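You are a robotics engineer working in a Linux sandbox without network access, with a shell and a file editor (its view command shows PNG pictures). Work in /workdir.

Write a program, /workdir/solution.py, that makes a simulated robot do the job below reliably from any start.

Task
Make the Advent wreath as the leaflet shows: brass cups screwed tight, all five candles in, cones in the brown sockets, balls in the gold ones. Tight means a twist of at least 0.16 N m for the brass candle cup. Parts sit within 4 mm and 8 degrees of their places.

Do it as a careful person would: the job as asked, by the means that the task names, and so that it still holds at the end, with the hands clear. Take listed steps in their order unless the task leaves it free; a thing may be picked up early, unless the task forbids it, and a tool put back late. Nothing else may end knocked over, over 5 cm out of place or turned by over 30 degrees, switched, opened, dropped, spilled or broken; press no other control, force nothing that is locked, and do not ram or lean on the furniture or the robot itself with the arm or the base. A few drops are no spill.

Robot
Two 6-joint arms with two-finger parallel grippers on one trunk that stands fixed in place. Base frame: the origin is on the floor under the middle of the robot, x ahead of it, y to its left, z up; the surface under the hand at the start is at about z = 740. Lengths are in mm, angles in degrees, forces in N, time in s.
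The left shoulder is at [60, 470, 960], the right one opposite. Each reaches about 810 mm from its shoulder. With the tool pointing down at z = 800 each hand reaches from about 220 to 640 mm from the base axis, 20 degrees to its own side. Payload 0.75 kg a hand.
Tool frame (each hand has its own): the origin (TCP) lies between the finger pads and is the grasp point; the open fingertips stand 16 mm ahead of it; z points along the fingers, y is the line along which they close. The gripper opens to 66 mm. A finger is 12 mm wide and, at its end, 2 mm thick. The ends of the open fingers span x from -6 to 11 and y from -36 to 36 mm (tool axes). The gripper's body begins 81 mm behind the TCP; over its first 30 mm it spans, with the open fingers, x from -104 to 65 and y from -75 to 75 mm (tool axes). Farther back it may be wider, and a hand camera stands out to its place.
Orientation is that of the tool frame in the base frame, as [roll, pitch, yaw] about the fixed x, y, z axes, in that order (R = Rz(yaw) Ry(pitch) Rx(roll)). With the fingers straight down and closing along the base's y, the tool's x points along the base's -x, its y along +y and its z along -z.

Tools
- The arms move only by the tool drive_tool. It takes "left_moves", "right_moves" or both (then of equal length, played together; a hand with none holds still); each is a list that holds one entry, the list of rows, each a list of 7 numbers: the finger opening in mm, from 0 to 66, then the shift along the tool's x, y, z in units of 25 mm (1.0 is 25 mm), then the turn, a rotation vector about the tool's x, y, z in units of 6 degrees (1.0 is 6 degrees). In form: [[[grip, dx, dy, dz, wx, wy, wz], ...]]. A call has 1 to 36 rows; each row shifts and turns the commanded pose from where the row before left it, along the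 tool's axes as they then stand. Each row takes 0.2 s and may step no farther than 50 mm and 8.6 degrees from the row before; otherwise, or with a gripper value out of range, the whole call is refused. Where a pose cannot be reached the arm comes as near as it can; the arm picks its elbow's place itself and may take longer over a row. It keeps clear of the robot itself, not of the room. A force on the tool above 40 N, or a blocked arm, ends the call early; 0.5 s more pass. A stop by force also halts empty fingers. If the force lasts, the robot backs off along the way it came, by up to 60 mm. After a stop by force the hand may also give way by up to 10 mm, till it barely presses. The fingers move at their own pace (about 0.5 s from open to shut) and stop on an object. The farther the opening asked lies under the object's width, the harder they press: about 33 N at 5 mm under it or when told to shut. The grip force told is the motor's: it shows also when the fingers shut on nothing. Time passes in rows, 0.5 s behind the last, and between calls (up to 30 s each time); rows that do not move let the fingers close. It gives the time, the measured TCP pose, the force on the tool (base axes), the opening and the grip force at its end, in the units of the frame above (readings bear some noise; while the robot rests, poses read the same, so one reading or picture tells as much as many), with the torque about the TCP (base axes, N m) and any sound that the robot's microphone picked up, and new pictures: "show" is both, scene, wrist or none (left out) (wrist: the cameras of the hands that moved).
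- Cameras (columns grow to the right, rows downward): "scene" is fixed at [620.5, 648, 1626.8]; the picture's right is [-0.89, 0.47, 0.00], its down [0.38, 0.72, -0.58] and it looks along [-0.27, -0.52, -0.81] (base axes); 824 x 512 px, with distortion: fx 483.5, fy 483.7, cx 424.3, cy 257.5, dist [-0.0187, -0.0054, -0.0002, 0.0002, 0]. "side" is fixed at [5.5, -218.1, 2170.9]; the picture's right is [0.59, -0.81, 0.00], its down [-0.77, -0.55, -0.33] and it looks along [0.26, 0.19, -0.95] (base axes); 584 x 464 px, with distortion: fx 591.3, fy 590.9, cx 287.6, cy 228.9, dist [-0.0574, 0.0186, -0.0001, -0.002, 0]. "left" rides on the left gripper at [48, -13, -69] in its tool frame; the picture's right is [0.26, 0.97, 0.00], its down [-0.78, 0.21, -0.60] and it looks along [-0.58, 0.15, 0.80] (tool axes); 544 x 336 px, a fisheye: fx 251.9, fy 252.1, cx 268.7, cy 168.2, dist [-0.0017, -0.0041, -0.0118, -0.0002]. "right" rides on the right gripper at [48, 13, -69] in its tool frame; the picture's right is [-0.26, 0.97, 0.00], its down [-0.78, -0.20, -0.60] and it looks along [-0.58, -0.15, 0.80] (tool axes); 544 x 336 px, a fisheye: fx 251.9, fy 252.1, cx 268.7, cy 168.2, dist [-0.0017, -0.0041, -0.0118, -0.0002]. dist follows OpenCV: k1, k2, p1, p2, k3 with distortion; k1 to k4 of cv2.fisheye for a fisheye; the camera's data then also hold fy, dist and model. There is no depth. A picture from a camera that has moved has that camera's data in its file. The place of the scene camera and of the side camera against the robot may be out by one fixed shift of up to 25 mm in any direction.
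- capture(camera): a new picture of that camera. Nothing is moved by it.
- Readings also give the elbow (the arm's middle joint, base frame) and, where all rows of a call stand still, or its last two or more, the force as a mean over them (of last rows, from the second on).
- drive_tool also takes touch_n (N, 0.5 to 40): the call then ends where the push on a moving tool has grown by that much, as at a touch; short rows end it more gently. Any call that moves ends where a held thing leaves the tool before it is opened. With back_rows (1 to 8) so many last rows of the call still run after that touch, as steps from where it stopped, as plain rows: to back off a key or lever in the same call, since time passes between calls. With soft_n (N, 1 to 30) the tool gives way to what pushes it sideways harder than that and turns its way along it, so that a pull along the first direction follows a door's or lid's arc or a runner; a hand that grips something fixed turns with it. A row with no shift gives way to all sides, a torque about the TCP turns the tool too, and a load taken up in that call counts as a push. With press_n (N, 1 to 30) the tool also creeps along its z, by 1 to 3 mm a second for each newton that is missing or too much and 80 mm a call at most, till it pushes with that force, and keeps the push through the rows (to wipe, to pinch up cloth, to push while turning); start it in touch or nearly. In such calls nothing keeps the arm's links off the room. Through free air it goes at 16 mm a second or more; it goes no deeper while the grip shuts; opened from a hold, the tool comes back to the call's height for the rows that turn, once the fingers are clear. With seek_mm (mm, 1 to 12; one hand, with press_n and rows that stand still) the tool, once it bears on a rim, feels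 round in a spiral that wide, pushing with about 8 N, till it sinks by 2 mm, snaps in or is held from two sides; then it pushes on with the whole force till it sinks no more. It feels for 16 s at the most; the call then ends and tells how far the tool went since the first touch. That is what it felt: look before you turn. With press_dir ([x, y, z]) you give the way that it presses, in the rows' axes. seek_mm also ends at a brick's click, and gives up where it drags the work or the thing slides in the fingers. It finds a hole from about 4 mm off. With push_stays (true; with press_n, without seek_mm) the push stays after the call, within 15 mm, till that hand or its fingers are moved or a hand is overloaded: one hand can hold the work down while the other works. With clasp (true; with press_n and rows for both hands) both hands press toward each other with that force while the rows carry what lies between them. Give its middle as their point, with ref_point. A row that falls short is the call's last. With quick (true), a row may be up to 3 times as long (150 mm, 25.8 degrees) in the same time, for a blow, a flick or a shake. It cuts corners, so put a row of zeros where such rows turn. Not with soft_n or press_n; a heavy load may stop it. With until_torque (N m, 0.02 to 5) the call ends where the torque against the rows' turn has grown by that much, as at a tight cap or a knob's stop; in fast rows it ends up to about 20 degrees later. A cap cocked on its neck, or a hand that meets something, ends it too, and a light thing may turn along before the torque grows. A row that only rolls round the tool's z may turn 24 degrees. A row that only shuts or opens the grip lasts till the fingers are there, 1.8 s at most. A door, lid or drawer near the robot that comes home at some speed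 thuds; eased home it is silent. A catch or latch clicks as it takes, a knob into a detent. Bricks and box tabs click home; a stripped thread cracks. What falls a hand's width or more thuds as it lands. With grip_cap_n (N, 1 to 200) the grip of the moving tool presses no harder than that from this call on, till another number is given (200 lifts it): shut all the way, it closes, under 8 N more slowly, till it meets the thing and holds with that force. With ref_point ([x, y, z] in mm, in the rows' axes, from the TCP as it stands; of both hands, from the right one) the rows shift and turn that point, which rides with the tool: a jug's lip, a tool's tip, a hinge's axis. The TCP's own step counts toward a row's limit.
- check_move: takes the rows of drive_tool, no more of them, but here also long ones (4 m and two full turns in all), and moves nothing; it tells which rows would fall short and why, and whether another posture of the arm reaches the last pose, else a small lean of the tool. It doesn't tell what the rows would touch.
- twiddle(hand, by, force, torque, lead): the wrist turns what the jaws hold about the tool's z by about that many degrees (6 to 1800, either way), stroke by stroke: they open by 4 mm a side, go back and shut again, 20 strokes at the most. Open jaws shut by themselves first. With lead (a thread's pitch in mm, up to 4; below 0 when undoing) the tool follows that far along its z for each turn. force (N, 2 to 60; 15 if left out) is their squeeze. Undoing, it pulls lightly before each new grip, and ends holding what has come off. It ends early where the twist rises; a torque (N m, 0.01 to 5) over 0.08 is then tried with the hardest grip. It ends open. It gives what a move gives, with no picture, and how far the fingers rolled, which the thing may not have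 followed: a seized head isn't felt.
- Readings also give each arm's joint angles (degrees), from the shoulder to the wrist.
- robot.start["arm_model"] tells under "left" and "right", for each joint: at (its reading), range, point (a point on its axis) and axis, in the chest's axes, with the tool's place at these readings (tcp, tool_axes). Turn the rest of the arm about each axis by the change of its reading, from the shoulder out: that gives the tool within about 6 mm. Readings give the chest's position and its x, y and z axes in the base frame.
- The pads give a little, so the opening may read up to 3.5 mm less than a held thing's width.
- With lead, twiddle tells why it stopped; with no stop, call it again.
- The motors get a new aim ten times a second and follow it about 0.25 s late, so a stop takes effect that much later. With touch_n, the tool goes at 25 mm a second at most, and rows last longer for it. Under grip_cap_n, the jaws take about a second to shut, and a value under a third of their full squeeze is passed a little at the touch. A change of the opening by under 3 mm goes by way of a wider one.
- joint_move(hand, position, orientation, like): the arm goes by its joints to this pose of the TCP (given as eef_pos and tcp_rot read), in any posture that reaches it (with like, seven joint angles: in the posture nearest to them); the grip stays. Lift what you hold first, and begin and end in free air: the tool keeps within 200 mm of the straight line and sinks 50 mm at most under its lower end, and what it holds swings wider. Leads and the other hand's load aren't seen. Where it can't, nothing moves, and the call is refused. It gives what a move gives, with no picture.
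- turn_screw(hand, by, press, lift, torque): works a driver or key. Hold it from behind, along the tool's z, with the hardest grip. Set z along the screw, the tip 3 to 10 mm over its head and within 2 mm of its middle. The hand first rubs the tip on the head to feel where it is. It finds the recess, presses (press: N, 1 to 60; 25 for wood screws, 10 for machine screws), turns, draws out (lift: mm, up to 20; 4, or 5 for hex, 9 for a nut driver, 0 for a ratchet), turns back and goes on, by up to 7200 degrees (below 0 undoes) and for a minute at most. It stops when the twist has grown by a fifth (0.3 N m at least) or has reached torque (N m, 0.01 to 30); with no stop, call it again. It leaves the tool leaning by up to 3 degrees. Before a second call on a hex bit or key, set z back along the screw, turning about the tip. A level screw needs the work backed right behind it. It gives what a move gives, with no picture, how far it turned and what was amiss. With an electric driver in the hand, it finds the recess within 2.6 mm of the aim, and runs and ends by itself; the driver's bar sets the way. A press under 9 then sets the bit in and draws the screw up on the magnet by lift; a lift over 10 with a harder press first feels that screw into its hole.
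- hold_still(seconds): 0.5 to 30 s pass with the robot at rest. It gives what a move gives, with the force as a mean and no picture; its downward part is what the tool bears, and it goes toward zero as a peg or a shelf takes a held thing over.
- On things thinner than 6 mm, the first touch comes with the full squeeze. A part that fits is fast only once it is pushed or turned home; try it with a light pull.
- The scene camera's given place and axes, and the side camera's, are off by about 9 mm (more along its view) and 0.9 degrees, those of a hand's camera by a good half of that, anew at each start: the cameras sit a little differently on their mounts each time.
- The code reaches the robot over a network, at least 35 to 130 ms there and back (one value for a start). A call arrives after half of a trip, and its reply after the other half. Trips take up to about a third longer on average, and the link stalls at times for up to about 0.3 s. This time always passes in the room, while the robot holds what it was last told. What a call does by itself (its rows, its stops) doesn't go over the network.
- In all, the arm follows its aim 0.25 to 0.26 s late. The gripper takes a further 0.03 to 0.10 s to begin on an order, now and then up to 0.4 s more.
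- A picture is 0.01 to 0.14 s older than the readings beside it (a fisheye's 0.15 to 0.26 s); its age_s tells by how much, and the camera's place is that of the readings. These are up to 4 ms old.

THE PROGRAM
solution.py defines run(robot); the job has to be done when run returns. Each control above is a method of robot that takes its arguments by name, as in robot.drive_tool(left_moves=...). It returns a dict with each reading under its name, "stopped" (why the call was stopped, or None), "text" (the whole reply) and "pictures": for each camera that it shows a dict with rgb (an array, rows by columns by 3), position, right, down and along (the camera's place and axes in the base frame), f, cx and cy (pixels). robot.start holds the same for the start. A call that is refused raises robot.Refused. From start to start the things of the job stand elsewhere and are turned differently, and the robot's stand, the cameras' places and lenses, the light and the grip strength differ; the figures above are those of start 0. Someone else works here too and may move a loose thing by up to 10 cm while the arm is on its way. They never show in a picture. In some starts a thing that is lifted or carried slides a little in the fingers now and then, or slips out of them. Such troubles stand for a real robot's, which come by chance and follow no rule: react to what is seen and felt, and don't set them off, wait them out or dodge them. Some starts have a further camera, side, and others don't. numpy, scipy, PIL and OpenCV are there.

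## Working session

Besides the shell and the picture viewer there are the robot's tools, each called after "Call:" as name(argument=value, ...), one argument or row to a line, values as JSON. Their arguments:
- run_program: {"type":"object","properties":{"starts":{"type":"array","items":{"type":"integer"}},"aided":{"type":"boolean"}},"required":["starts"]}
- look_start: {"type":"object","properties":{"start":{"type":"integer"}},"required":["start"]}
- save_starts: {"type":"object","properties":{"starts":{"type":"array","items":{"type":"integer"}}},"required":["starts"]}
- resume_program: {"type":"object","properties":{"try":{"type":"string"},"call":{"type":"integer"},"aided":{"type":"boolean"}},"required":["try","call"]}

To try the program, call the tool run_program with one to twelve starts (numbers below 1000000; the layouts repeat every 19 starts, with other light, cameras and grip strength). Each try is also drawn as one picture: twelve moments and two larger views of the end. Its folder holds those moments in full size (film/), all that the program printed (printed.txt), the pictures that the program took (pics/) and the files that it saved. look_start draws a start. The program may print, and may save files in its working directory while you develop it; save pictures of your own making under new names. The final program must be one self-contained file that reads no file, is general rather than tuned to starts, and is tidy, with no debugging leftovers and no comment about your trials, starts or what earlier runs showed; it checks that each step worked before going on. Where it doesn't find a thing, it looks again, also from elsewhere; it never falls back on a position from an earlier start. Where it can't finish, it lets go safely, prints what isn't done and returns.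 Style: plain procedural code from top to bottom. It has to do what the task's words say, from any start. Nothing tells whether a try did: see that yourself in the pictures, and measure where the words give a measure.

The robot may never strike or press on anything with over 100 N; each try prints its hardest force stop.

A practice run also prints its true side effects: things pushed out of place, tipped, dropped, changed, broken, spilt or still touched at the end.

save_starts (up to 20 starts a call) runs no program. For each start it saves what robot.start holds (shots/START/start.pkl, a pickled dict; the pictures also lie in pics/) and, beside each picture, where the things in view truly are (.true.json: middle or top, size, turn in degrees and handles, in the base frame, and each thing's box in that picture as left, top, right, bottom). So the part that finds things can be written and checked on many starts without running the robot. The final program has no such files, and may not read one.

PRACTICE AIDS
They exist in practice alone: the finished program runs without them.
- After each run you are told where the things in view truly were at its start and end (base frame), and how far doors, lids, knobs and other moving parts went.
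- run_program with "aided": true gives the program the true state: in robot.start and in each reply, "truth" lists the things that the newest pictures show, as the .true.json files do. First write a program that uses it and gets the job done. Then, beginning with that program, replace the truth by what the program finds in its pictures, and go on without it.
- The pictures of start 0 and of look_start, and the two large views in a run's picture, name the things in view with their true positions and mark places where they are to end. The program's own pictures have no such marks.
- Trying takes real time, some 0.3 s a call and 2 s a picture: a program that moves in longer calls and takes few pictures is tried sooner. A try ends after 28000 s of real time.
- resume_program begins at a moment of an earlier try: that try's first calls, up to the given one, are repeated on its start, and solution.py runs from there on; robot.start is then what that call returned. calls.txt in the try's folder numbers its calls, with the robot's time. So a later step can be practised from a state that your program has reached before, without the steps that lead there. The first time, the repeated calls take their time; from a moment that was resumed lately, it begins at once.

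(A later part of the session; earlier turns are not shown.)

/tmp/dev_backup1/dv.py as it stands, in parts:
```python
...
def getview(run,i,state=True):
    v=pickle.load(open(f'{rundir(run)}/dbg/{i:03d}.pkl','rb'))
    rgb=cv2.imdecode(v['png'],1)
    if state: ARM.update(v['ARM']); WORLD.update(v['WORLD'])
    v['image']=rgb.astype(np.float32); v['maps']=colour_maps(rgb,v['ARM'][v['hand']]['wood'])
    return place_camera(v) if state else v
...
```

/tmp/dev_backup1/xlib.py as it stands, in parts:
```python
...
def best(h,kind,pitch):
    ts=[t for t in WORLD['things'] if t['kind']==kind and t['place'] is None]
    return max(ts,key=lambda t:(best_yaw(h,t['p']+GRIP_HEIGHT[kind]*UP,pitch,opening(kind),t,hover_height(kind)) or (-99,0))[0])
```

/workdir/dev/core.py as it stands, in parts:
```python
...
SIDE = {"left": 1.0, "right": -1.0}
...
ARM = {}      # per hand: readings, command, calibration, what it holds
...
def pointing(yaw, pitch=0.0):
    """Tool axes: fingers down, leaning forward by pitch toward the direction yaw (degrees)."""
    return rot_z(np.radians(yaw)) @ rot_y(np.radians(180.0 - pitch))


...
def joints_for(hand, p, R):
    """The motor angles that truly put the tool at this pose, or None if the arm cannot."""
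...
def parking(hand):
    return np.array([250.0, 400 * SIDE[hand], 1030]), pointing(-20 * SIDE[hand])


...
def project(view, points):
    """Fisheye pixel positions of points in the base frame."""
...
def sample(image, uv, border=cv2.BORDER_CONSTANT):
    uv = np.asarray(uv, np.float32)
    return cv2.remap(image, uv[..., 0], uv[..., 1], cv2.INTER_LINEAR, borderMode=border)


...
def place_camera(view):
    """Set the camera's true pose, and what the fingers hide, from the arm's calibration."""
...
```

Call:
run_program(
  starts=[8,9,10,11,12,13,14,15],
  aided=true,
)

```text
start 8: the program ran to its end; ended at 1800 s after 1293 calls; force stops 0; side effects: none; picture: runs/017_start8/film.png
truly, at the start (base frame, mm): fir wreath ring middle [377.0, -67.0, 759.0], turned -90.0 degrees; red candle middle [525.0, -271.0, 821.0], turned -90.0 degrees; pine cone pick middle [234.0, 389.0, 775.0], turned 148.0 degrees; gold ball pick middle [624.0, 426.0, 774.0], turned -113.0 degrees; red candle middle [525.0, -327.0, 821.0], turned -90.0 degrees; pine cone pick middle [458.0, 396.0, 775.0], turned -101.0 degrees; gold ball pick middle [534.0, 206.0, 773.0], turned -117.0 degrees; red candle middle [525.0, -383.0, 821.0], turned -90.0 degrees; pine cone pick middle [395.0, 421.0, 775.0], turned 50.0 degrees; gold ball pick middle [642.0, 154.0, 774.0], turned 179.0 degrees; red candle middle [525.0, -439.0, 821.0], turned -90.0 degrees; pine cone pick middle [384.0, 145.0, 775.0], turned 155.0 degrees; gold ball pick middle [688.0, 268.0, 774.0], turned -109.0 degrees; white pillar candle middle [251.0, -561.0, 790.0], turned 75.0 degrees; brass candle cup middle [426.0, -454.0, 758.0], turned 15.0 degrees; brass candle cup middle [326.0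, -470.0, 758.0], turned -108.0 degrees
truly, at the end (base frame, mm): fir wreath ring middle [381.0, -57.0, 759.0], turned -87.0 degrees; red candle middle [374.0, -519.0, 815.0], turned -166.0 degrees; pine cone pick middle [408.0, 62.0, 795.0], turned -131.0 degrees; gold ball pick middle [420.0, -172.0, 793.0], turned 177.0 degrees; red candle middle [331.0, -418.0, 815.0], turned -171.0 degrees; pine cone pick middle [501.0, -79.0, 795.0], turned -64.0 degrees; gold ball pick middle [266.0, -95.0, 793.0], turned -158.0 degrees; red candle middle [392.0, -317.0, 815.0], turned -116.0 degrees; pine cone pick middle [263.0, -34.0, 795.0], turned 66.0 degrees; gold ball pick middle [344.0, 61.0, 794.0], turned 125.0 degrees; red candle middle [270.0, -280.0, 815.0], turned -128.0 degrees; pine cone pick middle [358.0, -175.0, 795.0], turned 96.0 degrees; gold ball pick middle [498.0, -20.0, 794.0], turned -139.0 degrees; white pillar candle middle [382.0, -56.0, 801.0], turned 151.0 degrees; brass candle cup middle [472.0, -138.0, 780.0], turned 51.0 degrees; brass candle cup middle [463.0, 34.0, 780.0], turned -10.0 degrees
Trouble: a ball is not where it was thought to be
Trouble: the candle could not be lined up with its place
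Trouble: the ring was not found
Trouble: the right hand cannot reach [470.  32. 926.]
Trouble: the ring was not found
Trouble: the candle could not be lined up with its place
Trouble: the candle could not be lined up with its place
Trouble: the right hand cannot reach [469.  32. 927.]
Not done: red candles in the cups (4 missing)

start 9: the program ran to its end; ended at 2139 s after 1626 calls; force stops 0; side effects: none; picture: runs/017_start9/film.png
truly, at the start (base frame, mm): fir wreath ring middle [398.0, -10.0, 759.0], turned -91.0 degrees; red candle middle [459.0, -242.0, 821.0], turned -94.0 degrees; pine cone pick middle [494.0, 189.0, 775.0], turned -68.0 degrees; gold ball pick middle [278.0, 249.0, 774.0], turned 14.0 degrees; red candle middle [455.0, -298.0, 821.0], turned -94.0 degrees; pine cone pick middle [257.0, 398.0, 775.0], turned -135.0 degrees; gold ball pick middle [427.0, 213.0, 773.0], turned 60.0 degrees; red candle middle [451.0, -354.0, 821.0], turned -94.0 degrees; pine cone pick middle [338.0, 232.0, 775.0], turned 34.0 degrees; gold ball pick middle [462.0, 416.0, 774.0], turned -97.0 degrees; red candle middle [448.0, -410.0, 821.0], turned -94.0 degrees; pine cone pick middle [599.0, 395.0, 775.0], turned 31.0 degrees; gold ball pick middle [496.0, 303.0, 774.0], turned 116.0 degrees; white pillar candle middle [223.0, -459.0, 790.0], turned 106.0 degrees; brass candle cup middle [367.0, -366.0, 758.0], turned 120.0 degrees; brass candle cup middle [331.0, -510.0, 758.0], turned -84.0 degrees
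truly, at the end (base frame, mm): fir wreath ring middle [403.0, -10.0, 759.0], turned -94.0 degrees; red candle middle [310.0, -89.0, 850.0], turned -68.0 degrees; pine cone pick middle [518.0, -50.0, 795.0], turned 84.0 degrees; gold ball pick middle [380.0, 110.0, 793.0], turned -122.0 degrees; red candle middle [482.0, -103.0, 850.0], turned -93.0 degrees; pine cone pick middle [445.0, 104.0, 795.0], turned -69.0 degrees; gold ball pick middle [425.0, -128.0, 794.0], turned 10.0 degrees; red candle middle [323.0, 83.0, 850.0], turned -78.0 degrees; pine cone pick middle [361.0, -126.0, 795.0], turned -123.0 degrees; gold ball pick middle [284.0, -31.0, 794.0], turned -94.0 degrees; red candle middle [496.0, 69.0, 850.0], turned -54.0 degrees; pine cone pick middle [177.0, 35.0, 756.0], turned 167.0 degrees; gold ball pick middle [525.0, 12.0, 794.0], turned 49.0 degrees; white pillar candle middle [403.0, -11.0, 801.0], turned 62.0 degrees; brass candle cup middle [324.0, 83.0, 780.0], turned -91.0 degrees; brass candle cup middle [496.0, 69.0, 780.0], turned -128.0 degrees
Trouble: the cone could not be lined up with its place
Trouble: a pillar is not where it was thought to be
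Trouble: the cone could not be lined up with its place
Trouble: no loose cone is within reach
Trouble: a pillar is not where it was thought to be
Trouble: no loose cone is within reach
Trouble: no loose cone is within reach
Trouble: a pillar is not where it was thought to be
Trouble: no loose cone is within reach
Trouble: no loose cone is within reach
Trouble: no loose pillar is within reach
Not done: cones in the brown sockets (1 missing)

start 10: the program ran to its end; ended at 1710 s after 1281 calls; force stops 0; side effects: none; picture: runs/017_start10/film.png
truly, at the start (base frame, mm): fir wreath ring middle [355.0, -9.0, 759.0], turned -90.0 degrees; red candle middle [502.0, -232.0, 821.0], turned -79.0 degrees; pine cone pick middle [540.0, 200.0, 775.0], turned -126.0 degrees; gold ball pick middle [243.0, 270.0, 779.0], turned -85.0 degrees; red candle middle [513.0, -287.0, 821.0], turned -79.0 degrees; pine cone pick middle [321.0, 472.0, 775.0], turned -119.0 degrees; gold ball pick middle [272.0, 189.0, 773.0], turned 86.0 degrees; red candle middle [523.0, -342.0, 821.0], turned -79.0 degrees; pine cone pick middle [387.0, 396.0, 775.0], turned -20.0 degrees; gold ball pick middle [453.0, 204.0, 774.0], turned -12.0 degrees; red candle middle [533.0, -397.0, 821.0], turned -79.0 degrees; pine cone pick middle [530.0, 302.0, 775.0], turned -154.0 degrees; gold ball pick middle [513.0, 439.0, 774.0], turned -112.0 degrees; white pillar candle middle [206.0, -407.0, 790.0], turned -9.0 degrees; brass candle cup middle [242.0, -242.0, 758.0], turned -102.0 degrees; brass candle cup middle [308.0, -446.0, 758.0], turned 152.0 degrees
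truly, at the end (base frame, mm): fir wreath ring middle [356.0, -2.0, 759.0], turned -94.0 degrees; red candle middle [264.0, -83.0, 850.0], turned -46.0 degrees; pine cone pick middle [472.0, -42.0, 795.0], turned 168.0 degrees; gold ball pick middle [331.0, 116.0, 794.0], turned -44.0 degrees; red candle middle [437.0, -94.0, 850.0], turned -87.0 degrees; pine cone pick middle [395.0, 113.0, 795.0], turned 106.0 degrees; gold ball pick middle [380.0, -120.0, 794.0], turned 106.0 degrees; red candle middle [275.0, 89.0, 850.0], turned -71.0 degrees; pine cone pick middle [241.0, 34.0, 795.0], turned 141.0 degrees; gold ball pick middle [474.0, 22.0, 794.0], turned -70.0 degrees; red candle middle [447.0, 78.0, 850.0], turned -50.0 degrees; pine cone pick middle [317.0, -118.0, 795.0], turned 130.0 degrees; gold ball pick middle [237.0, -28.0, 794.0], turned 108.0 degrees; white pillar candle middle [356.0, -2.0, 801.0], turned -124.0 degrees; brass candle cup middle [275.0, 89.0, 780.0], turned 173.0 degrees; brass candle cup middle [447.0, 78.0, 780.0], turned 97.0 degrees
Trouble: a pillar is not where it was thought to be
Trouble: a pillar is not where it was thought to be
Trouble: a pillar is not where it was thought to be
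Trouble: a pillar is not where it was thought to be
Trouble: a pillar is not where it was thought to be
Trouble: a pillar is not where it was thought to be
Trouble: a pillar is not where it was thought to be
Not done: pillar candle in the dish (1 missing)

start 11: the program ran to its end; ended at 2084 s after 1582 calls; force stops 0; side effects: none; picture: runs/017_start11/film.png
truly, at the start (base frame, mm): fir wreath ring middle [364.0, -113.0, 759.0], turned -88.0 degrees; red candle middle [472.0, -328.0, 821.0], turned -89.0 degrees; pine cone pick middle [200.0, 88.0, 775.0], turned -107.0 degrees; gold ball pick middle [352.0, 100.0, 774.0], turned -136.0 degrees; red candle middle [473.0, -384.0, 821.0], turned -89.0 degrees; pine cone pick middle [340.0, 371.0, 775.0], turned 152.0 degrees; gold ball pick middle [578.0, 292.0, 773.0], turned -11.0 degrees; red candle middle [474.0, -440.0, 821.0], turned -89.0 degrees; pine cone pick middle [372.0, 300.0, 775.0], turned 102.0 degrees; gold ball pick middle [502.0, 325.0, 774.0], turned -88.0 degrees; red candle middle [476.0, -496.0, 821.0], turned -89.0 degrees; pine cone pick middle [451.0, 261.0, 781.0], turned -89.0 degrees; gold ball pick middle [553.0, 174.0, 774.0], turned -24.0 degrees; white pillar candle middle [371.0, -494.0, 790.0], turned -132.0 degrees; brass candle cup middle [592.0, -481.0, 758.0], turned 70.0 degrees; brass candle cup middle [291.0, -359.0, 758.0], turned -87.0 degrees
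truly, at the end (base frame, mm): fir wreath ring middle [370.0, -106.0, 759.0], turned -85.0 degrees; red candle middle [291.0, -200.0, 850.0], turned -59.0 degrees; pine cone pick middle [346.0, -225.0, 795.0], turned -174.0 degrees; gold ball pick middle [411.0, -221.0, 793.0], turned -120.0 degrees; red candle middle [463.0, -186.0, 850.0], turned -95.0 degrees; pine cone pick middle [489.0, -126.0, 795.0], turned 175.0 degrees; gold ball pick middle [255.0, -147.0, 793.0], turned -64.0 degrees; red candle middle [277.0, -27.0, 850.0], turned -74.0 degrees; pine cone pick middle [249.0, -84.0, 795.0], turned 105.0 degrees; gold ball pick middle [330.0, 11.0, 794.0], turned -84.0 degrees; red candle middle [449.0, -13.0, 850.0], turned -82.0 degrees; pine cone pick middle [392.0, 12.0, 795.0], turned -53.0 degrees; gold ball pick middle [484.0, -64.0, 793.0], turned 18.0 degrees; white pillar candle middle [371.0, -106.0, 801.0], turned -79.0 degrees; brass candle cup middle [277.0, -27.0, 780.0], turned 130.0 degrees; brass candle cup middle [463.0, -185.0, 780.0], turned -81.0 degrees
Trouble: a ball is not where it was thought to be
Trouble: no loose cone is within reach
Trouble: a ball is not where it was thought to be
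Trouble: a ball is not where it was thought to be
Trouble: no loose cone is within reach
Trouble: a ball is not where it was thought to be
Trouble: a ball is not where it was thought to be
Trouble: no loose cone is within reach
Trouble: a ball is not where it was thought to be
Trouble: no loose cone is within reach

start 12: the program ran to its end; ended at 1842 s after 1518 calls; force stops 0; side effects: none; picture: runs/017_start12/film.png
truly, at the start (base frame, mm): fir wreath ring middle [435.0, -65.0, 759.0], turned -88.0 degrees; red candle middle [525.0, -320.0, 821.0], turned -85.0 degrees; pine cone pick middle [590.0, 358.0, 775.0], turned -74.0 degrees; gold ball pick middle [270.0, 138.0, 774.0], turned 172.0 degrees; red candle middle [530.0, -376.0, 821.0], turned -85.0 degrees; pine cone pick middle [381.0, 426.0, 775.0], turned 40.0 degrees; gold ball pick middle [530.0, 144.0, 773.0], turned 170.0 degrees; red candle middle [534.0, -432.0, 821.0], turned -85.0 degrees; pine cone pick middle [649.0, 250.0, 775.0], turned 12.0 degrees; gold ball pick middle [301.0, 421.0, 774.0], turned -14.0 degrees; red candle middle [539.0, -488.0, 821.0], turned -85.0 degrees; pine cone pick middle [653.0, 327.0, 775.0], turned -136.0 degrees; gold ball pick middle [353.0, 161.0, 774.0], turned -138.0 degrees; white pillar candle middle [302.0, -492.0, 790.0], turned 26.0 degrees; brass candle cup middle [428.0, -455.0, 758.0], turned -61.0 degrees; brass candle cup middle [395.0, -282.0, 758.0], turned -84.0 degrees
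truly, at the end (base frame, mm): fir wreath ring middle [443.0, -61.0, 759.0], turned -86.0 degrees; red candle middle [364.0, -153.0, 850.0], turned -58.0 degrees; pine cone pick middle [421.0, -180.0, 795.0], turned -79.0 degrees; gold ball pick middle [484.0, -176.0, 793.0], turned 135.0 degrees; red candle middle [351.0, 18.0, 850.0], turned -83.0 degrees; pine cone pick middle [326.0, -38.0, 795.0], turned 61.0 degrees; gold ball pick middle [558.0, -20.0, 793.0], turned -179.0 degrees; red candle middle [536.0, -140.0, 850.0], turned -100.0 degrees; pine cone pick middle [564.0, -83.0, 795.0], turned -15.0 degrees; gold ball pick middle [403.0, 54.0, 793.0], turned 16.0 degrees; red candle middle [523.0, 31.0, 850.0], turned -72.0 degrees; pine cone pick middle [464.0, 61.0, 795.0], turned -172.0 degrees; gold ball pick middle [328.0, -101.0, 793.0], turned -110.0 degrees; white pillar candle middle [444.0, -60.0, 801.0], turned 78.0 degrees; brass candle cup middle [364.0, -153.0, 780.0], turned 25.0 degrees; brass candle cup middle [351.0, 19.0, 780.0], turned -37.0 degrees
Trouble: a part slipped out of the right hand
Trouble: a part slipped out of the right hand

start 13: the program ran to its end; ended at 1686 s after 1281 calls; force stops 0; side effects: none; picture: runs/017_start13/film.png
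truly, at the start (base frame, mm): fir wreath ring middle [386.0, -63.0, 759.0], turned -92.0 degrees; red candle middle [526.0, -273.0, 821.0], turned -81.0 degrees; pine cone pick middle [288.0, 158.0, 775.0], turned -29.0 degrees; gold ball pick middle [386.0, 418.0, 774.0], turned 90.0 degrees; red candle middle [535.0, -329.0, 821.0], turned -81.0 degrees; pine cone pick middle [575.0, 423.0, 775.0], turned -137.0 degrees; gold ball pick middle [571.0, 264.0, 773.0], turned 87.0 degrees; red candle middle [543.0, -384.0, 821.0], turned -81.0 degrees; pine cone pick middle [579.0, 197.0, 775.0], turned -130.0 degrees; gold ball pick middle [467.0, 427.0, 774.0], turned -29.0 degrees; red candle middle [551.0, -439.0, 821.0], turned -81.0 degrees; pine cone pick middle [449.0, 148.0, 775.0], turned -10.0 degrees; gold ball pick middle [348.0, 149.0, 774.0], turned 93.0 degrees; white pillar candle middle [332.0, -401.0, 790.0], turned 76.0 degrees; brass candle cup middle [309.0, -589.0, 758.0], turned -29.0 degrees; brass candle cup middle [412.0, -393.0, 758.0], turned 88.0 degrees
truly, at the end (base frame, mm): fir wreath ring middle [393.0, -60.0, 759.0], turned -89.0 degrees; red candle middle [414.0, -498.0, 815.0], turned -152.0 degrees; pine cone pick middle [512.0, -89.0, 795.0], turned -13.0 degrees; gold ball pick middle [359.0, 57.0, 793.0], turned 121.0 degrees; red candle middle [333.0, -418.0, 815.0], turned -73.0 degrees; pine cone pick middle [422.0, 58.0, 795.0], turned -150.0 degrees; gold ball pick middle [510.0, -25.0, 794.0], turned 108.0 degrees; red candle middle [393.0, -320.0, 815.0], turned -138.0 degrees; pine cone pick middle [364.0, -177.0, 795.0], turned 135.0 degrees; gold ball pick middle [277.0, -96.0, 794.0], turned -31.0 degrees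; red candle middle [273.0, -279.0, 815.0], turned -133.0 degrees; pine cone pick middle [276.0, -31.0, 795.0], turned 8.0 degrees; gold ball pick middle [427.0, -177.0, 793.0], turned 22.0 degrees; white pillar candle middle [394.0, -60.0, 801.0], turned 113.0 degrees; brass candle cup middle [309.0, -148.0, 780.0], turned 41.0 degrees; brass candle cup middle [305.0, 24.0, 780.0], turned 166.0 degrees
Trouble: a cup is not where it was thought to be
Trouble: the candle could not be lined up with its place
Trouble: the candle could not be lined up with its place
Trouble: the candle could not be lined up with its place
Trouble: the right hand cannot reach [479.  25. 927.]
Trouble: the ring was not found
Trouble: the candle could not be lined up with its place
Trouble: the candle could not be lined up with its place
Not done: red candles in the cups (4 missing)

start 14: the program ran to its end; ended at 1587 s after 1190 calls; force stops 0; side effects: none; picture: runs/017_start14/film.png
truly, at the start (base frame, mm): fir wreath ring middle [415.0, -55.0, 759.0], turned -90.0 degrees; red candle middle [503.0, -293.0, 821.0], turned -90.0 degrees; pine cone pick middle [395.0, 379.0, 775.0], turned -6.0 degrees; gold ball pick middle [287.0, 239.0, 779.0], turned -76.0 degrees; red candle middle [503.0, -349.0, 821.0], turned -90.0 degrees; pine cone pick middle [431.0, 163.0, 775.0], turned 34.0 degrees; gold ball pick middle [568.0, 265.0, 773.0], turned 166.0 degrees; red candle middle [503.0, -405.0, 821.0], turned -90.0 degrees; pine cone pick middle [592.0, 343.0, 775.0], turned 16.0 degrees; gold ball pick middle [491.0, 162.0, 774.0], turned 86.0 degrees; red candle middle [503.0, -461.0, 821.0], turned -90.0 degrees; pine cone pick middle [277.0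, 157.0, 775.0], turned -146.0 degrees; gold ball pick middle [297.0, 359.0, 774.0], turned 62.0 degrees; white pillar candle middle [417.0, -403.0, 790.0], turned -48.0 degrees; brass candle cup middle [319.0, -545.0, 758.0], turned 81.0 degrees; brass candle cup middle [430.0, -266.0, 758.0], turned -24.0 degrees
truly, at the end (base frame, mm): fir wreath ring middle [416.0, -55.0, 759.0], turned -87.0 degrees; red candle middle [335.0, -147.0, 850.0], turned -63.0 degrees; pine cone pick middle [297.0, -30.0, 795.0], turned 20.0 degrees; gold ball pick middle [301.0, -95.0, 794.0], turned -173.0 degrees; red candle middle [508.0, -137.0, 850.0], turned -99.0 degrees; pine cone pick middle [442.0, 64.0, 795.0], turned -17.0 degrees; gold ball pick middle [455.0, -171.0, 793.0], turned 120.0 degrees; red candle middle [326.0, 26.0, 850.0], turned -81.0 degrees; pine cone pick middle [391.0, -175.0, 795.0], turned -74.0 degrees; gold ball pick middle [534.0, -18.0, 793.0], turned 29.0 degrees; red candle middle [498.0, 36.0, 850.0], turned -58.0 degrees; pine cone pick middle [535.0, -80.0, 795.0], turned -161.0 degrees; gold ball pick middle [378.0, 61.0, 793.0], turned -70.0 degrees; white pillar candle middle [417.0, -55.0, 801.0], turned -9.0 degrees; brass candle cup middle [498.0, 36.0, 780.0], turned -164.0 degrees; brass candle cup middle [335.0, -146.0, 780.0], turned 10.0 degrees
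Trouble: no loose cone is within reach

start 15: the program ran to its end; ended at 1701 s after 1290 calls; force stops 0; side effects: none; picture: runs/017_start15/film.png
truly, at the start (base frame, mm): fir wreath ring middle [375.0, -46.0, 759.0], turned -93.0 degrees; red candle middle [517.0, -302.0, 821.0], turned -90.0 degrees; pine cone pick middle [255.0, 403.0, 775.0], turned -84.0 degrees; gold ball pick middle [596.0, 192.0, 774.0], turned 98.0 degrees; red candle middle [518.0, -358.0, 821.0], turned -90.0 degrees; pine cone pick middle [529.0, 360.0, 775.0], turned 164.0 degrees; gold ball pick middle [501.0, 435.0, 773.0], turned 97.0 degrees; red candle middle [518.0, -414.0, 821.0], turned -90.0 degrees; pine cone pick middle [284.0, 175.0, 775.0], turned 45.0 degrees; gold ball pick middle [488.0, 164.0, 774.0], turned 31.0 degrees; red candle middle [518.0, -470.0, 821.0], turned -90.0 degrees; pine cone pick middle [378.0, 157.0, 775.0], turned -23.0 degrees; gold ball pick middle [537.0, 273.0, 774.0], turned -123.0 degrees; white pillar candle middle [347.0, -396.0, 790.0], turned -173.0 degrees; brass candle cup middle [397.0, -263.0, 758.0], turned -101.0 degrees; brass candle cup middle [617.0, -393.0, 758.0], turned 15.0 degrees
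truly, at the end (base frame, mm): fir wreath ring middle [382.0, -42.0, 759.0], turned -90.0 degrees; red candle middle [403.0, -278.0, 815.0], turned -94.0 degrees; pine cone pick middle [264.0, -10.0, 795.0], turned -57.0 degrees; gold ball pick middle [413.0, -158.0, 794.0], turned 37.0 degrees; red candle middle [384.0, -477.0, 815.0], turned 165.0 degrees; pine cone pick middle [413.0, 76.0, 795.0], turned 69.0 degrees; gold ball pick middle [266.0, -75.0, 794.0], turned 78.0 degrees; red candle middle [363.0, -357.0, 815.0], turned -167.0 degrees; pine cone pick middle [500.0, -73.0, 795.0], turned 47.0 degrees; gold ball pick middle [501.0, -11.0, 794.0], turned 35.0 degrees; red candle middle [283.0, -279.0, 815.0], turned -137.0 degrees; pine cone pick middle [352.0, -160.0, 795.0], turned 11.0 degrees; gold ball pick middle [351.0, 75.0, 794.0], turned -137.0 degrees; white pillar candle middle [382.0, -42.0, 801.0], turned -134.0 degrees; brass candle cup middle [295.0, 44.0, 780.0], turned -71.0 degrees; brass candle cup middle [296.0, -129.0, 780.0], turned 76.0 degrees
Trouble: the candle could not be lined up with its place
Trouble: the candle could not be lined up with its place
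Trouble: the candle could not be lined up with its place
Trouble: the candle could not be lined up with its place
Trouble: the ring was not found
Trouble: the ring was not found
Trouble: the ring was not found
Not done: red candles in the cups (4 missing)
```

```bash
cd /workdir/dev; for s in 8 13 15; do ./lg 017_start$s 'lower|box|leaflet' 150 | awk '/pick (left|right) candle/{on=1} on' | head -14 | cut -d' ' -f3- | sed -E 's/sp\[[^]]*\]//'; echo; done
```

```text
pick right candle [531.14 -439.71 745.58] [0. 0. 1.] None 20
#159 right locate candle [n131 s0.98 p[530.6 -439.4 746.3] ] [531.14 -439.71 745.58] [-0. 0. 1.]
#160 right locate candle [n218 s0.88 p[530. -440. 746.8] ] [530.59 -439.37 746.25] [-0.01 0. 1. ]
gripped 16.00 32.90
place right candle 2
TROUBLE the candle could not be lined up with its place
set down [280. -280. 740.] [0. 0. 1.]
#161 right held candle [n167 s0.99 p[276.4 -281.9 771.9] ] [167, 170] [27.84 0. 94.25] [25.64 0.67 94.97] [-0.29 -0. -0.96] 
find ring [n474 s0.75 p[389.9 -57. 740.5] ] [0.09 -0.05 2.95]
pick right candle [531.24 -383.2 745.63] [0. 0. 1.] None 20
#174 right locate candle [n130 s0.98 p[530. -383.7 746.4] ] [531.24 -383.2 745.63] [-0. 0. 1.]
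#175 right locate candle [n222 s0.91 p[529.4 -383.6 746.8] ] [530. -383.71 746.39] [-0.01 0. 1. ]
gripped 15.70 32.40
place right candle 2

pick right candle [555.89 -439.56 740.18] [0. 0. 1.] None 20
#148 right locate candle [n131 s0.97 p[557.7 -439. 741.3] ] [555.89 -439.56 740.18] [0. -0. 1.]
#149 right locate candle [n249 s0.93 p[555.2 -439.8 742.7] ] [557.74 -439.04 741.3 ] [-0. -0.01 1. ]
gripped 16.20 23.00
place right candle 2
TROUBLE the candle could not be lined up with its place
set down [280. -280. 740.] [0. 0. 1.]
#150 right held candle [n203 s0.91 p[279.7 -281.1 773.5] ] [203, 200] [28.76 0. 94.65] [25.35 -1.05 95.62] [-0.28 0.02 -0.96
find ring [n546 s0.77 p[397. -61.6 739. ] ] [-0.03 -0.22 1.58]
pick right candle [548.77 -384.22 744.84] [0. 0. 1.] None 20
#163 right locate candle [n134 s0.96 p[546.9 -384.9 745. ] ] [548.77 -384.22 744.84] [0. -0. 1.]
#164 right locate candle [n229 s0.87 p[547. -384.4 745. ] ] [546.89 -384.89 745. ] [-0.01 -0.01 1. ]
gripped 16.10 23.60
place right candle 2

pick right candle [512.87 -472.49 745.36] [0. 0. 1.] None 20
#146 right locate candle [n132 s0.94 p[512. -470.7 746.3] ] [512.87 -472.49 745.36] [0. 0. 1.]
#147 right locate candle [n249 s0.93 p[510.1 -471.9 747.7] ] [511.97 -470.74 746.29] [-0.01 -0.01 1. ]
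gripped 15.70 32.90
place right candle 2
TROUBLE the candle could not be lined up with its place
set down [280. -280. 740.] [0. 0. 1.]
#148 right held candle [n179 s0.84 p[280.8 -280.4 772.9] ] [179, 191] [29.6 0. 95.68] [27.74 -0.59 94.97] [-0.32 0.01 -0.95]
find ring [n365 s0.79 p[379.6 -45.4 738.9] ] [0.33 0.1 -0.71]
pick right candle [511.73 -417.96 745.54] [0. 0. 1.] None 20
#161 right locate candle [n133 s0.97 p[511.9 -415.2 746.5] ] [511.73 -417.96 745.54] [0. 0. 1.]
#162 right locate candle [n239 s0.88 p[510.6 -416.1 747.4] ] [511.94 -415.2 746.53] [-0.01 -0.01 1. ]
gripped 16.20 33.10
place right candle 2
```

```bash
cd /workdir/dev; for s in 10 11 12 14; do grep -E "seated\?" /workdir/runs/017_start$s/debug.txt | awk '$6=="True"' | awk '{t=$2; if(t!=p)n++; p=t; if($4=="candle")c[n]++; L[n]=L[n] sprintf("%s%s:%s/%s ",substr($4,1,2),$5,substr($8,2),"@" $0 "@")} END{for(i=1;i<=n;i++) if(c[i]==4){print L[i]; exit}}' | sed -E 's/@[^@]*\]\] ([-0-9.]+) [^@]*@/\1/g'; done; grep -B3 "ring was not found" /workdir/runs/017_start15/debug.txt | cut -c1-100 | head -5; grep "find ring" /workdir/runs/017_start*/debug.txt | grep -o ' s0...' | sort | uniq -c | tr '\n' ' '
```

```text
cu2:0.84/0.48 cu5:0.83/0.45 cu8:0.62/0.22 cu11:0.67/0.41 pi12:0.90/0.00 co0:0.86/0.79 co3:0.76/0.75 co6:0.83/0.82 co9:0.78/0.85 ba1:0.85/0.59 ba4:0.89/0.85 ba7:0.82/0.84 ba10:0.71/0.71 ca2:0.97/0.82 ca5:0.84/0.81 ca8:0.85/0.80 ca11:0.89/0.82 
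cu2:0.76/0.35 cu5:0.53/0.27 cu8:0.80/0.34 cu11:0.80/0.40 pi12:0.87/0.65 co0:0.87/0.73 co3:0.71/0.00 co6:0.79/0.78 co9:0.76/0.78 ba1:0.79/0.58 ba4:0.87/0.48 ba7:0.85/0.78 ba10:0.44/0.25 ca2:0.98/0.79 ca5:0.77/0.81 ca8:0.84/0.83 ca11:0.96/0.92 
cu2:0.84/0.61 cu5:0.74/0.33 cu8:0.93/0.41 cu11:0.70/0.47 pi12:0.84/0.72 co0:0.84/0.65 co3:0.74/0.68 co6:0.77/0.81 co9:0.81/0.87 ba1:0.89/0.56 ba4:0.83/0.69 ba7:0.82/0.60 ba10:0.72/0.51 ca2:0.97/0.90 ca5:0.88/0.79 ca8:0.96/0.92 ca11:0.94/0.85 
cu2:0.78/0.55 cu5:0.69/0.41 cu8:0.87/0.33 cu11:0.74/0.46 pi12:0.90/0.71 co0:0.84/0.71 co3:0.79/0.79 co6:0.82/0.88 co9:0.74/0.05 ba1:0.85/0.57 ba4:0.88/0.79 ba7:0.82/0.86 ba10:0.72/0.48 ca2:0.93/0.79 ca5:0.95/0.81 ca8:0.97/0.85 ca11:0.98/0.90 
c1060 t1372 #208 right held candle [n208 s0.96 p[467.8  41.1 827.8] sp[0.5 0.4 0.1]] [208, 208]  [31
c1060 t1372 #208 right ring [n4 s0.80 p[379.2 -42.  740.1] sp[3.  1.7 1. ]] [-0.01 -0.01 -0.34]
c1061 t1376     follow right [ 0.1   0.02  0.13  0.07 -0.26  0.29] [ 1. -1.  1.  0.  1.  0.] [ 0.07 
c1063 t1377  TROUBLE the ring was not found
--
      1  s0.59       2  s0.61       1  s0.63       1  s0.65       2  s0.71       1  s0.72       2  s0.73       7  s0.75       5  s0.76       4  s0.77       3  s0.78       8  s0.79      15  s0.80       7  s0.81       5  s0.82       3  s0.83       1  s0.84       1  s0.85       2  s0.87       1  s0.88       1  s0.90 
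```

```bash
cd /workdir/dev; grep -E " ring \[" /workdir/runs/017_start15/debug.txt | tail -8 | cut -c1-70; cat > k7.py <<'E'
from c1 import *
core.DEBUG=lambda *a:None
v0=getview('017_start11',19)
import re
def cover(poses,dxs):
    xs,ys=np.arange(180,760,8.),np.arange(-700,640,8.); out=[]
    for z in (30,100):
        X,Y=np.meshgrid(xs,ys,indexing='ij'); P=np.stack([X,Y,0*X+740+z],-1); n=np.zeros(X.shape)
        for h in SIDE:
            s=SIDE[h]
            for x,y,zz,yaw,pitch in poses:
                q=joints_for(h,np.array([x+dxs[0],s*(y+dxs[1]),zz]),pointing(s*(yaw+dxs[2]),pitch))
                if q is None: print('no',h,x,y); continue
                v=place_camera(dict(v0,hand=h,q=q,width=66))
                ok=np.min([sample(v['free'],project(v,P+d)) for d in ([15,0,0],[-15,0,0],[0,15,0],[0,-15,0])],0)
                n+=ok*(np.linalg.norm(P-v['c'],axis=-1)<480)
        out.append(cv2.resize(cv2.applyColorMap(np.uint8(np.minimum(n,4)*60),cv2.COLORMAP_VIRIDIS)[::-1,::-1],None,fx=3,fy=3,interpolation=0))
    return np.hstack(out)
if __name__=='__main__':
    A=[(310,70,1000,-30,-8),(290,210,1000,-20,-10),(450,270,1000,0,0),(460,450,1000,0,0),(290,460,1000,0,-15),(270,380,1000,-60,-15)]
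    cv2.imwrite('/workdir/v/m2.png',np.vstack([cover(A,d) for d in ((0,0,0),(-30,35,25),(15,-35,-25))]))
E
python3 k7.py; python3 dv.py 017_start15 2 1.3 208m 209m
```

```text
c1048 t1349  find ring [n390 s0.81 p[379.4 -45.  740.1] sp[0.2 0.2 0.5
c1060 t1372 #208 right ring [n4 s0.80 p[379.2 -42.  740.1] sp[3.  1.7 
c1114 t1444  find ring [n516 s0.79 p[379.4 -44.6 740.8] sp[0.2 0.2 0.5
c1128 t1470 #224 right ring [n10 s0.83 p[380.  -42.5 740.1] sp[1.5 1.6
c1182 t1536  find ring [n418 s0.80 p[379.4 -45.  740.1] sp[0.2 0.2 0.5
c1196 t1563 #240 right ring [n6 s0.86 p[380.  -42.5 740.1] sp[1.9 1.8 
c1250 t1625  find ring [n375 s0.80 p[379.5 -44.7 739.7] sp[0.2 0.2 0.5
c1288 t1687  find ring [n518 s0.79 p[379.3 -45.1 740.4] sp[0.2 0.2 0.5
```

View /workdir/v/m1.png

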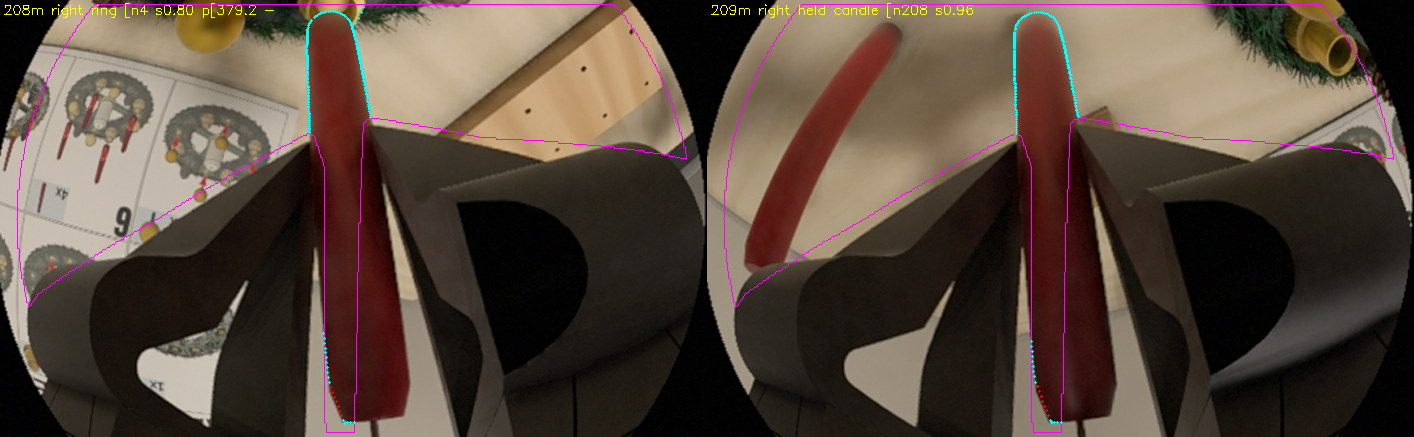

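View /workdir/v/m2.png

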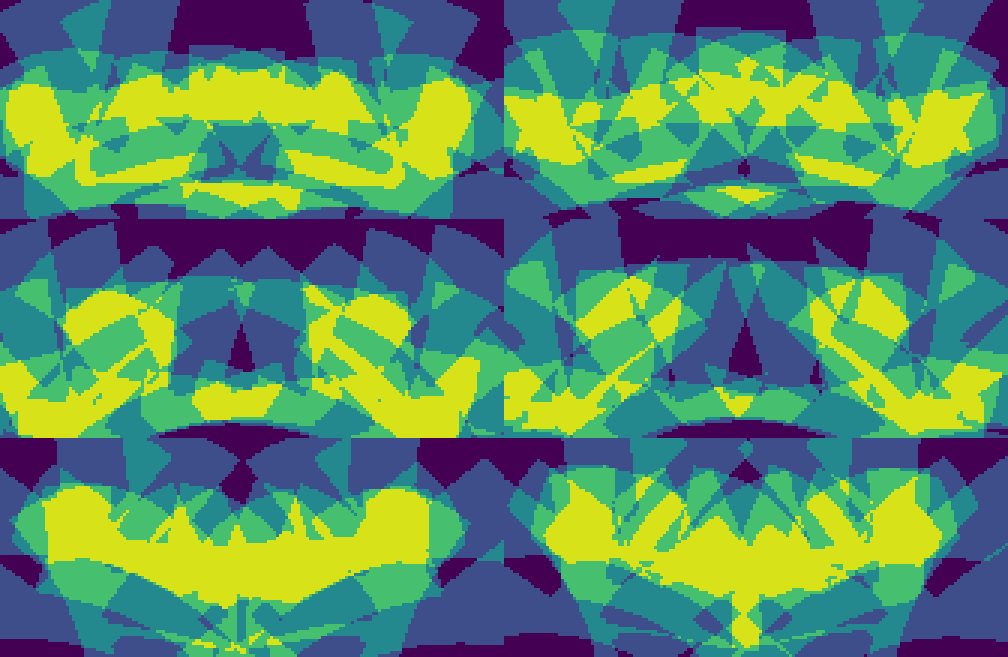

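```bash
cd /workdir/dev; cat > k8.py <<'E'
from c1 import *
core.DEBUG=lambda *a:None
v0=getview('017_start11',19)
for h in SIDE: ARM[h]['offset']=np.zeros(6)
free={h:place_camera(dict(v0,hand=h,q=joints_for(h,*parking(h)),width=66))['free'] for h in SIDE}
xs,ys=np.arange(200,700,16.),np.arange(-640,560,16.); X,Y=np.meshgrid(xs,ys,indexing='ij')
valid=~((X>610)&(abs(Y+20)<200)); cache={}
def one(pose,d):
    k=(pose,d)
    if k not in cache:
        n=np.zeros((2,)+X.shape); x,y,yaw,pitch=pose
        for h in SIDE:
            s=SIDE[h]; p=np.array([x+d[0],s*(y+d[1]),1000.]); R=pointing(s*(yaw+d[2]),pitch); q=joints_for(h,p,R)
            if q is None or q[2]<np.radians(38) or p[0]>480 or y+d[1]>480: n=None; break
            v=dict(v0,c=p+R@ARM[h]['camera'][0],R=R@ARM[h]['camera'][1])
            for i,z in enumerate((25,100)):
                P=np.stack([X,Y,0*X+740+z],-1)
                ok=np.min([sample(free[h],project(v,P+e)) for e in ([18,0,0],[-18,0,0],[0,18,0],[0,-18,0])],0)
                n[i]+=ok*(300/np.maximum(300,np.linalg.norm(P-v['c'],axis=-1)))**2
        cache[k]=n
    return cache[k]
D=((0,0,0),(-20,20,15),(10,-20,-15))
def score(A):
    t=0
    for d in D:
        L=[one(p,d) for p in A]
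        if any(l is None for l in L): return 1e9,0
        n=sum(L); t=t+(np.exp(-2*n)*valid*(1+2*((abs(Y+50)<200)&(X<580)))).mean()
    return t,[round(float((sum(one(p,d) for p in A)[:,valid]<.4).mean()),3) for d in D]
A=[(310,70,-30,-8),(290,210,-20,-10),(400,110,-45,10),(450,270,0,0),(460,450,0,0),(290,460,0,-15),(270,380,-60,-15)]
rng=np.random.default_rng(0); best=score(A); print(best)
for it in range(1500):
    B=list(A); i=rng.integers(len(A)); B[i]=tuple(int(a) for a in np.array(A[i])+rng.integers(-2,3,4)*[20,20,15,5])
    if abs(B[i][3])>20 or B[i][0]<250: continue
    s=score(B)
    if s[0]<best[0]: A,best=B,s
print(A,best)
E
python3 k8.py; for k in cup pillar cone ball candle; do echo $k; ./tries 017 $k 170; done
```

```text
(np.float64(0.15425057174764717), [0.013, 0.009, 0.021])
[(250, 130, -60, 2), (270, 170, -20, -10), (280, 50, -75, 0), (390, 330, -75, 5), (440, 450, 30, -20), (250, 440, 0, -10), (310, 400, -30, 0)] (np.float64(0.06814984701651584), [0.001, 0.0, 0.001])
cup
10: |r8 -0,-1,4.4 |r11 -0,-1,5.6 |r5 -0,-0,5.2 |r2 -0,0,4.7 T! 
11: |r5 1,-1,4.8 |r8 -1,-1,3.9 |r11 0,-0,6.0 |r2 -1,-1,1.4 -0,-0,1.6 1,0,5.0 T! 
12: |r5 -1,-1,4.5 |r8 -0,-1,4.4 |r11 -0,-1,3.4 -1,-1,4.9 T! |r2 -0,-1,4.0 
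13: |r5 -0,-1,4.0 |r8 0,0,5.1 |r11 0,0,5.6 T! |r2 0,0,5.6 T! 
14: |r5 0,0,5.4 |r8 -0,-0,5.2 |r11 -1,-0,5.2 |r2 -1,0,5.2 T! 
15: |r5 -0,-1,4.2 |r8 -0,-0,4.9 |r11 1,-0,1.0 -1,-0,5.5 |r2 -0,-1,4.9 T! 
8: |r5 0,-1,5.3 |r8 0,-1,4.7 |r11 1,0,1.3 -0,-0,5.2 |r2 -0,-0,4.9 T! 
9: |r8 0,-1,4.6 |r11 0,0,2.3 0,-1,5.3 |r2 -1,-2,3.8 |r5 0,-0,5.1 T! 
pillar
10: |r12 1,1,11.2 T! 
11: |r12 1,0,12.1 T! 
12: |r12 1,0,12.2 
13: |r12 1,-0,12.2 T! 
14: |r12 1,0,12.3 T! 
15: |r12 1,0,12.4 T! 
8: |r12 1,0,11.6 T! 
9: |r12 0,-0,12.6 T! |r12 0,-0,11.8 T! |r12 1,1,11.4 T! |r12 0,0,11.5 T! |r12 1,0,11.7 
cone
10: |l0 1,-1,18.2 |l9 1,-2,18.5 |l3 1,-1,17.4 |l6 -0,-3,17.8 T! 
11: |r9 -0,2,18.4 |l3 0,-0,18.1 |r0 1,1,18.8 |l6 -1,-1,17.1 |l3 0,-0,17.6 T! |l3 0,-1,18.1 T! |l3 0,-0,17.4 T! |l3 0,-1,18.6 T! |l3 -1,-1,18.3 
12: |l3 0,0,17.5 |r0 1,1,17.4 |l3 0,0,18.1 |r9 1,2,18.5 |l3 1,-1,18.0 |l6 1,-1,18.1 
13: |r0 1,2,18.3 |l9 1,-1,17.0 |l3 1,-1,18.1 |l6 1,-1,18.1 T! 
14: |r0 0,1,17.9 |l3 1,-1,18.7 |r9 1,1,16.9 |l3 1,-1,18.2 |l6 1,-1,19.5 T! |r9 -0,1,18.0 
15: |r0 1,1,17.2 |l9 0,-1,17.4 |l3 1,-1,18.3 |l6 0,-1,18.1 T! 
8: |r9 2,-1,17.2 |l0 -0,-0,17.5 |l6 1,-2,18.9 |l3 1,-1,17.3 T! 
9: |l0 0,-1,3.4 T! |l0 T! |r0 0,0,16.1 |l9 1,-2,17.8 |l3 1,-1,18.0 T! 
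ball
10: |r10 0,2,19.5 |l1 0,-0,18.3 |l7 0,-1,19.0 |l4 1,-1,18.6 T! 
11: |r10 -0,1,20.5 |l1 0,-1,19.2 |l7 0,-1,19.2 |l4 0,-1,19.7 T! 
12: |r10 0,-0,19.1 |l1 -0,-0,3.0 0,-1,4.1 0,-0,4.5 1,-1,18.3 |l7 0,-1,18.9 |l4 0,-0,18.8 
13: |r10 1,0,19.2 |l1 -0,0,19.3 |l7 0,0,19.3 |l4 1,-1,18.7 T! 
14: |l7 1,-1,19.4 |r10 1,-0,18.8 |l1 2,-1,19.0 |l7 1,-1,19.8 |l4 1,-1,19.8 T! 
15: |l7 0,0,18.7 |r10 -0,0,19.5 |l1 0,-1,19.0 |l7 1,-1,19.0 |l4 1,-1,18.6 T! 
8: |l7 0,-1,18.9 |r10 1,1,18.6 |l1 1,-1,19.3 T! |l7 0,-1,19.5 |l4 0,-1,19.2 T! 
9: |l10 -0,1,14.8 |l1 2,-1,18.8 |l7 1,0,18.7 |l4 0,-0,19.2 
candle
10: |r5 1,3,21.3 |l2 1,-0,22.5 |r5 0,1,18.8 |r11 1,1,19.2 |r8 1,1,20.8 T! 
11: |r2 0,0,22.9 |r5 1,1,19.7 |r11 0,1,20.1 |r8 2,2,23.5 T! 
12: |r5 0,0,14.7 0,1,14.2 -0,0,13.9 -0,1,14.6 -1,1,14.8 1,1,14.7 0,1,15.2 -1,-0,15.3 -0,-1,14.8 0,3,-4.0 3,3,-7.7 -1,-1,1.7 1,0,21.1 |l2 0,-1,23.0 |r11 -0,0,17.8 |r5 -0,0,20.
13: |r2 T! |r2 T! |r2 T! |r2 T! |r2 T! |r2 T! |r2 T! 
14: |r5 0,1,-0.4 -0,0,16.2 |l2 1,-0,22.2 |r5 -1,1,17.8 |r11 1,0,19.8 |r8 -0,0,20.4 T! 
15: |r2 T! |r2 T! |r2 T! |r2 T! |r2 T! |r2 T! |r2 T! 
8: |r2 T! |r2 T! |r2 T! |r2 T! |r2 T! |r2 T! |r2 T! 
9: |r8 1,1,22.3 |l2 1,-0,22.4 |r5 1,1,19.7 |r11 1,1,17.9 |r8 0,1,22.8 
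```

```bash
cd /workdir/dev; ./lg 017_start9 'box|leaflet' 175 | awk '/pick (left|right) cone/{on=1} on' | head -42 | cut -d' ' -f1,3- | sed -E 's/sp\[[^]]*\]//' | grep -v -E "lower|find ring"| cut -c1-150; grep -n -i -E "thud|left the tool" /workdir/runs/017_start{9,12}/replies.txt | cut -c1-200 | sed -E 's/pos\[.*g[0-9]/ g/'
```

```text
c528 pick left cone [603.65 395.34 740.23] [0. 0. 1.] None 30
c531 #95 left locate cone [n128 s0.90 p[604. 394.9 740.4] ] [603.65 395.34 740.23] [0. 0. 1.]
c534 #96 left locate cone [n190 s0.84 p[604. 395.5 741.6] ] [603.95 394.86 740.38] [0.01 0. 1. ]
c537 gripped 31.10 25.60
c540 #97 left held cone [n164 s0.88 p[601.9 397.1 783.3] ] [164, 169] [20.99 -0.62 40.95] [21.49 0.21 40.03] [-0.51 0.02 -0.86] 31.10
c540 place left cone 0
c543 #98 left held cone [n169 s0.91 p[521.2 -51.3 810.6] ] [169, 169, 171] [21.49 0.21 40.03] [21.49 0.21 40.03] [-0.51 0.02 -0.86] 30.70
c543 #98 left ring [n135 s0.91 p[412.1 -8.3 740.4] ] [-0.01 -0.13 -4.5 ]
c547 #99 left held cone [n155 s0.84 p[526. -51.4 790.8] ] [155, 158, 164] [21.49 0.21 40.03] [21.49 0.21 40.03] [-0.51 0.02 -0.86] 30.70
c547 #99 left ring [n150 s0.88 p[411.9 -8.4 740.6] ] [-0.04 -0.13 -4.53]
c554 try cone [0.33 -1.2 -3.41]
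c558 #100 left held cone [n166 s0.92 p[260. 162.1 773. ] ] [166, 174] [21.49 0.21 40.03] [19.95 0.57 40.77] [-0.46 0.02 -0.89] 30.40
c558 TROUBLE the cone could not be lined up with its place
c561 set down [260. 160. 740.] [0. 0. 1.]
c564 #101 left held cone [n170 s0.93 p[258.1 161.6 771.6] ] [170, 173] [19.95 0.57 40.77] [19.51 0.57 41.08] [-0.45 0.02 -0.89] 30.40
c610 pick right pillar [283.39 -73.67 760.32] [0. 0. 1.] None 0
c613 #114 right locate pillar [n115 s0.44 p[285.4 -72.1 760.4] ] [283.39 -73.67 760.32] [-0.01 -0. 1. ]
c613 TROUBLE a pillar is not where it was thought to be
c655 pick right pillar [408.69 -8.1 750. ] [0. 0. 1.] 12 10
c658 #127 right locate pillar [n179 s0.86 p[408.9 -6.3 750.3] ] [408.69 -8.1 750. ] [0.01 0.01 1. ]
c661 #128 right locate pillar [n240 s0.82 p[410. -6. 750.7] ] [408.93 -6.27 750.31] [0.01 0. 1. ]
c663 gripped 48.80 25.00
c666 #129 right held pillar [n230 s0.76 p[408.6 -9.6 790.2] ] [230, 221] [15.8 0. 82.38] [13.91 0.61 82.08] [-0.16 -0.01 -0.99] 48.80
c666 place right pillar 12
c669 #130 right held pillar [n214 s0.71 p[405.8 -12.3 791.9] ] [214, 215, 206] [13.91 0.61 82.08] [13.91 0.61 82.08] [-0.16 -0.01 -0.99] 48.80
c669 #130 right ring [n175 s0.85 p[410.3 -6.4 740.1] ] [0.06 -0. -4.34]
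c673 #131 right held pillar [n236 s0.78 p[408.9 -8.1 769.7] ] [236, 230, 203] [13.91 0.61 82.08] [13.91 0.61 82.08] [-0.16 -0.01 -0.99] 48.80
c673 #131 right ring [n205 s0.91 p[410.8 -5.6 740.8] ] [0.12 -0.04 -4.33]
c679 try pillar [0.49 -0.16 -11.78]
/workdir/runs/017_start12/replies.txt:75:c107 t144.3 drive_tool right {'right_moves': 2}  g.4/17.2 stopped in row 2 (right hand): the h
/workdir/runs/017_start12/replies.txt:345:c430 t602.2 drive_tool right {'right_moves': 2}  g.0/25.5 stopped in row 2 (right hand): th
```

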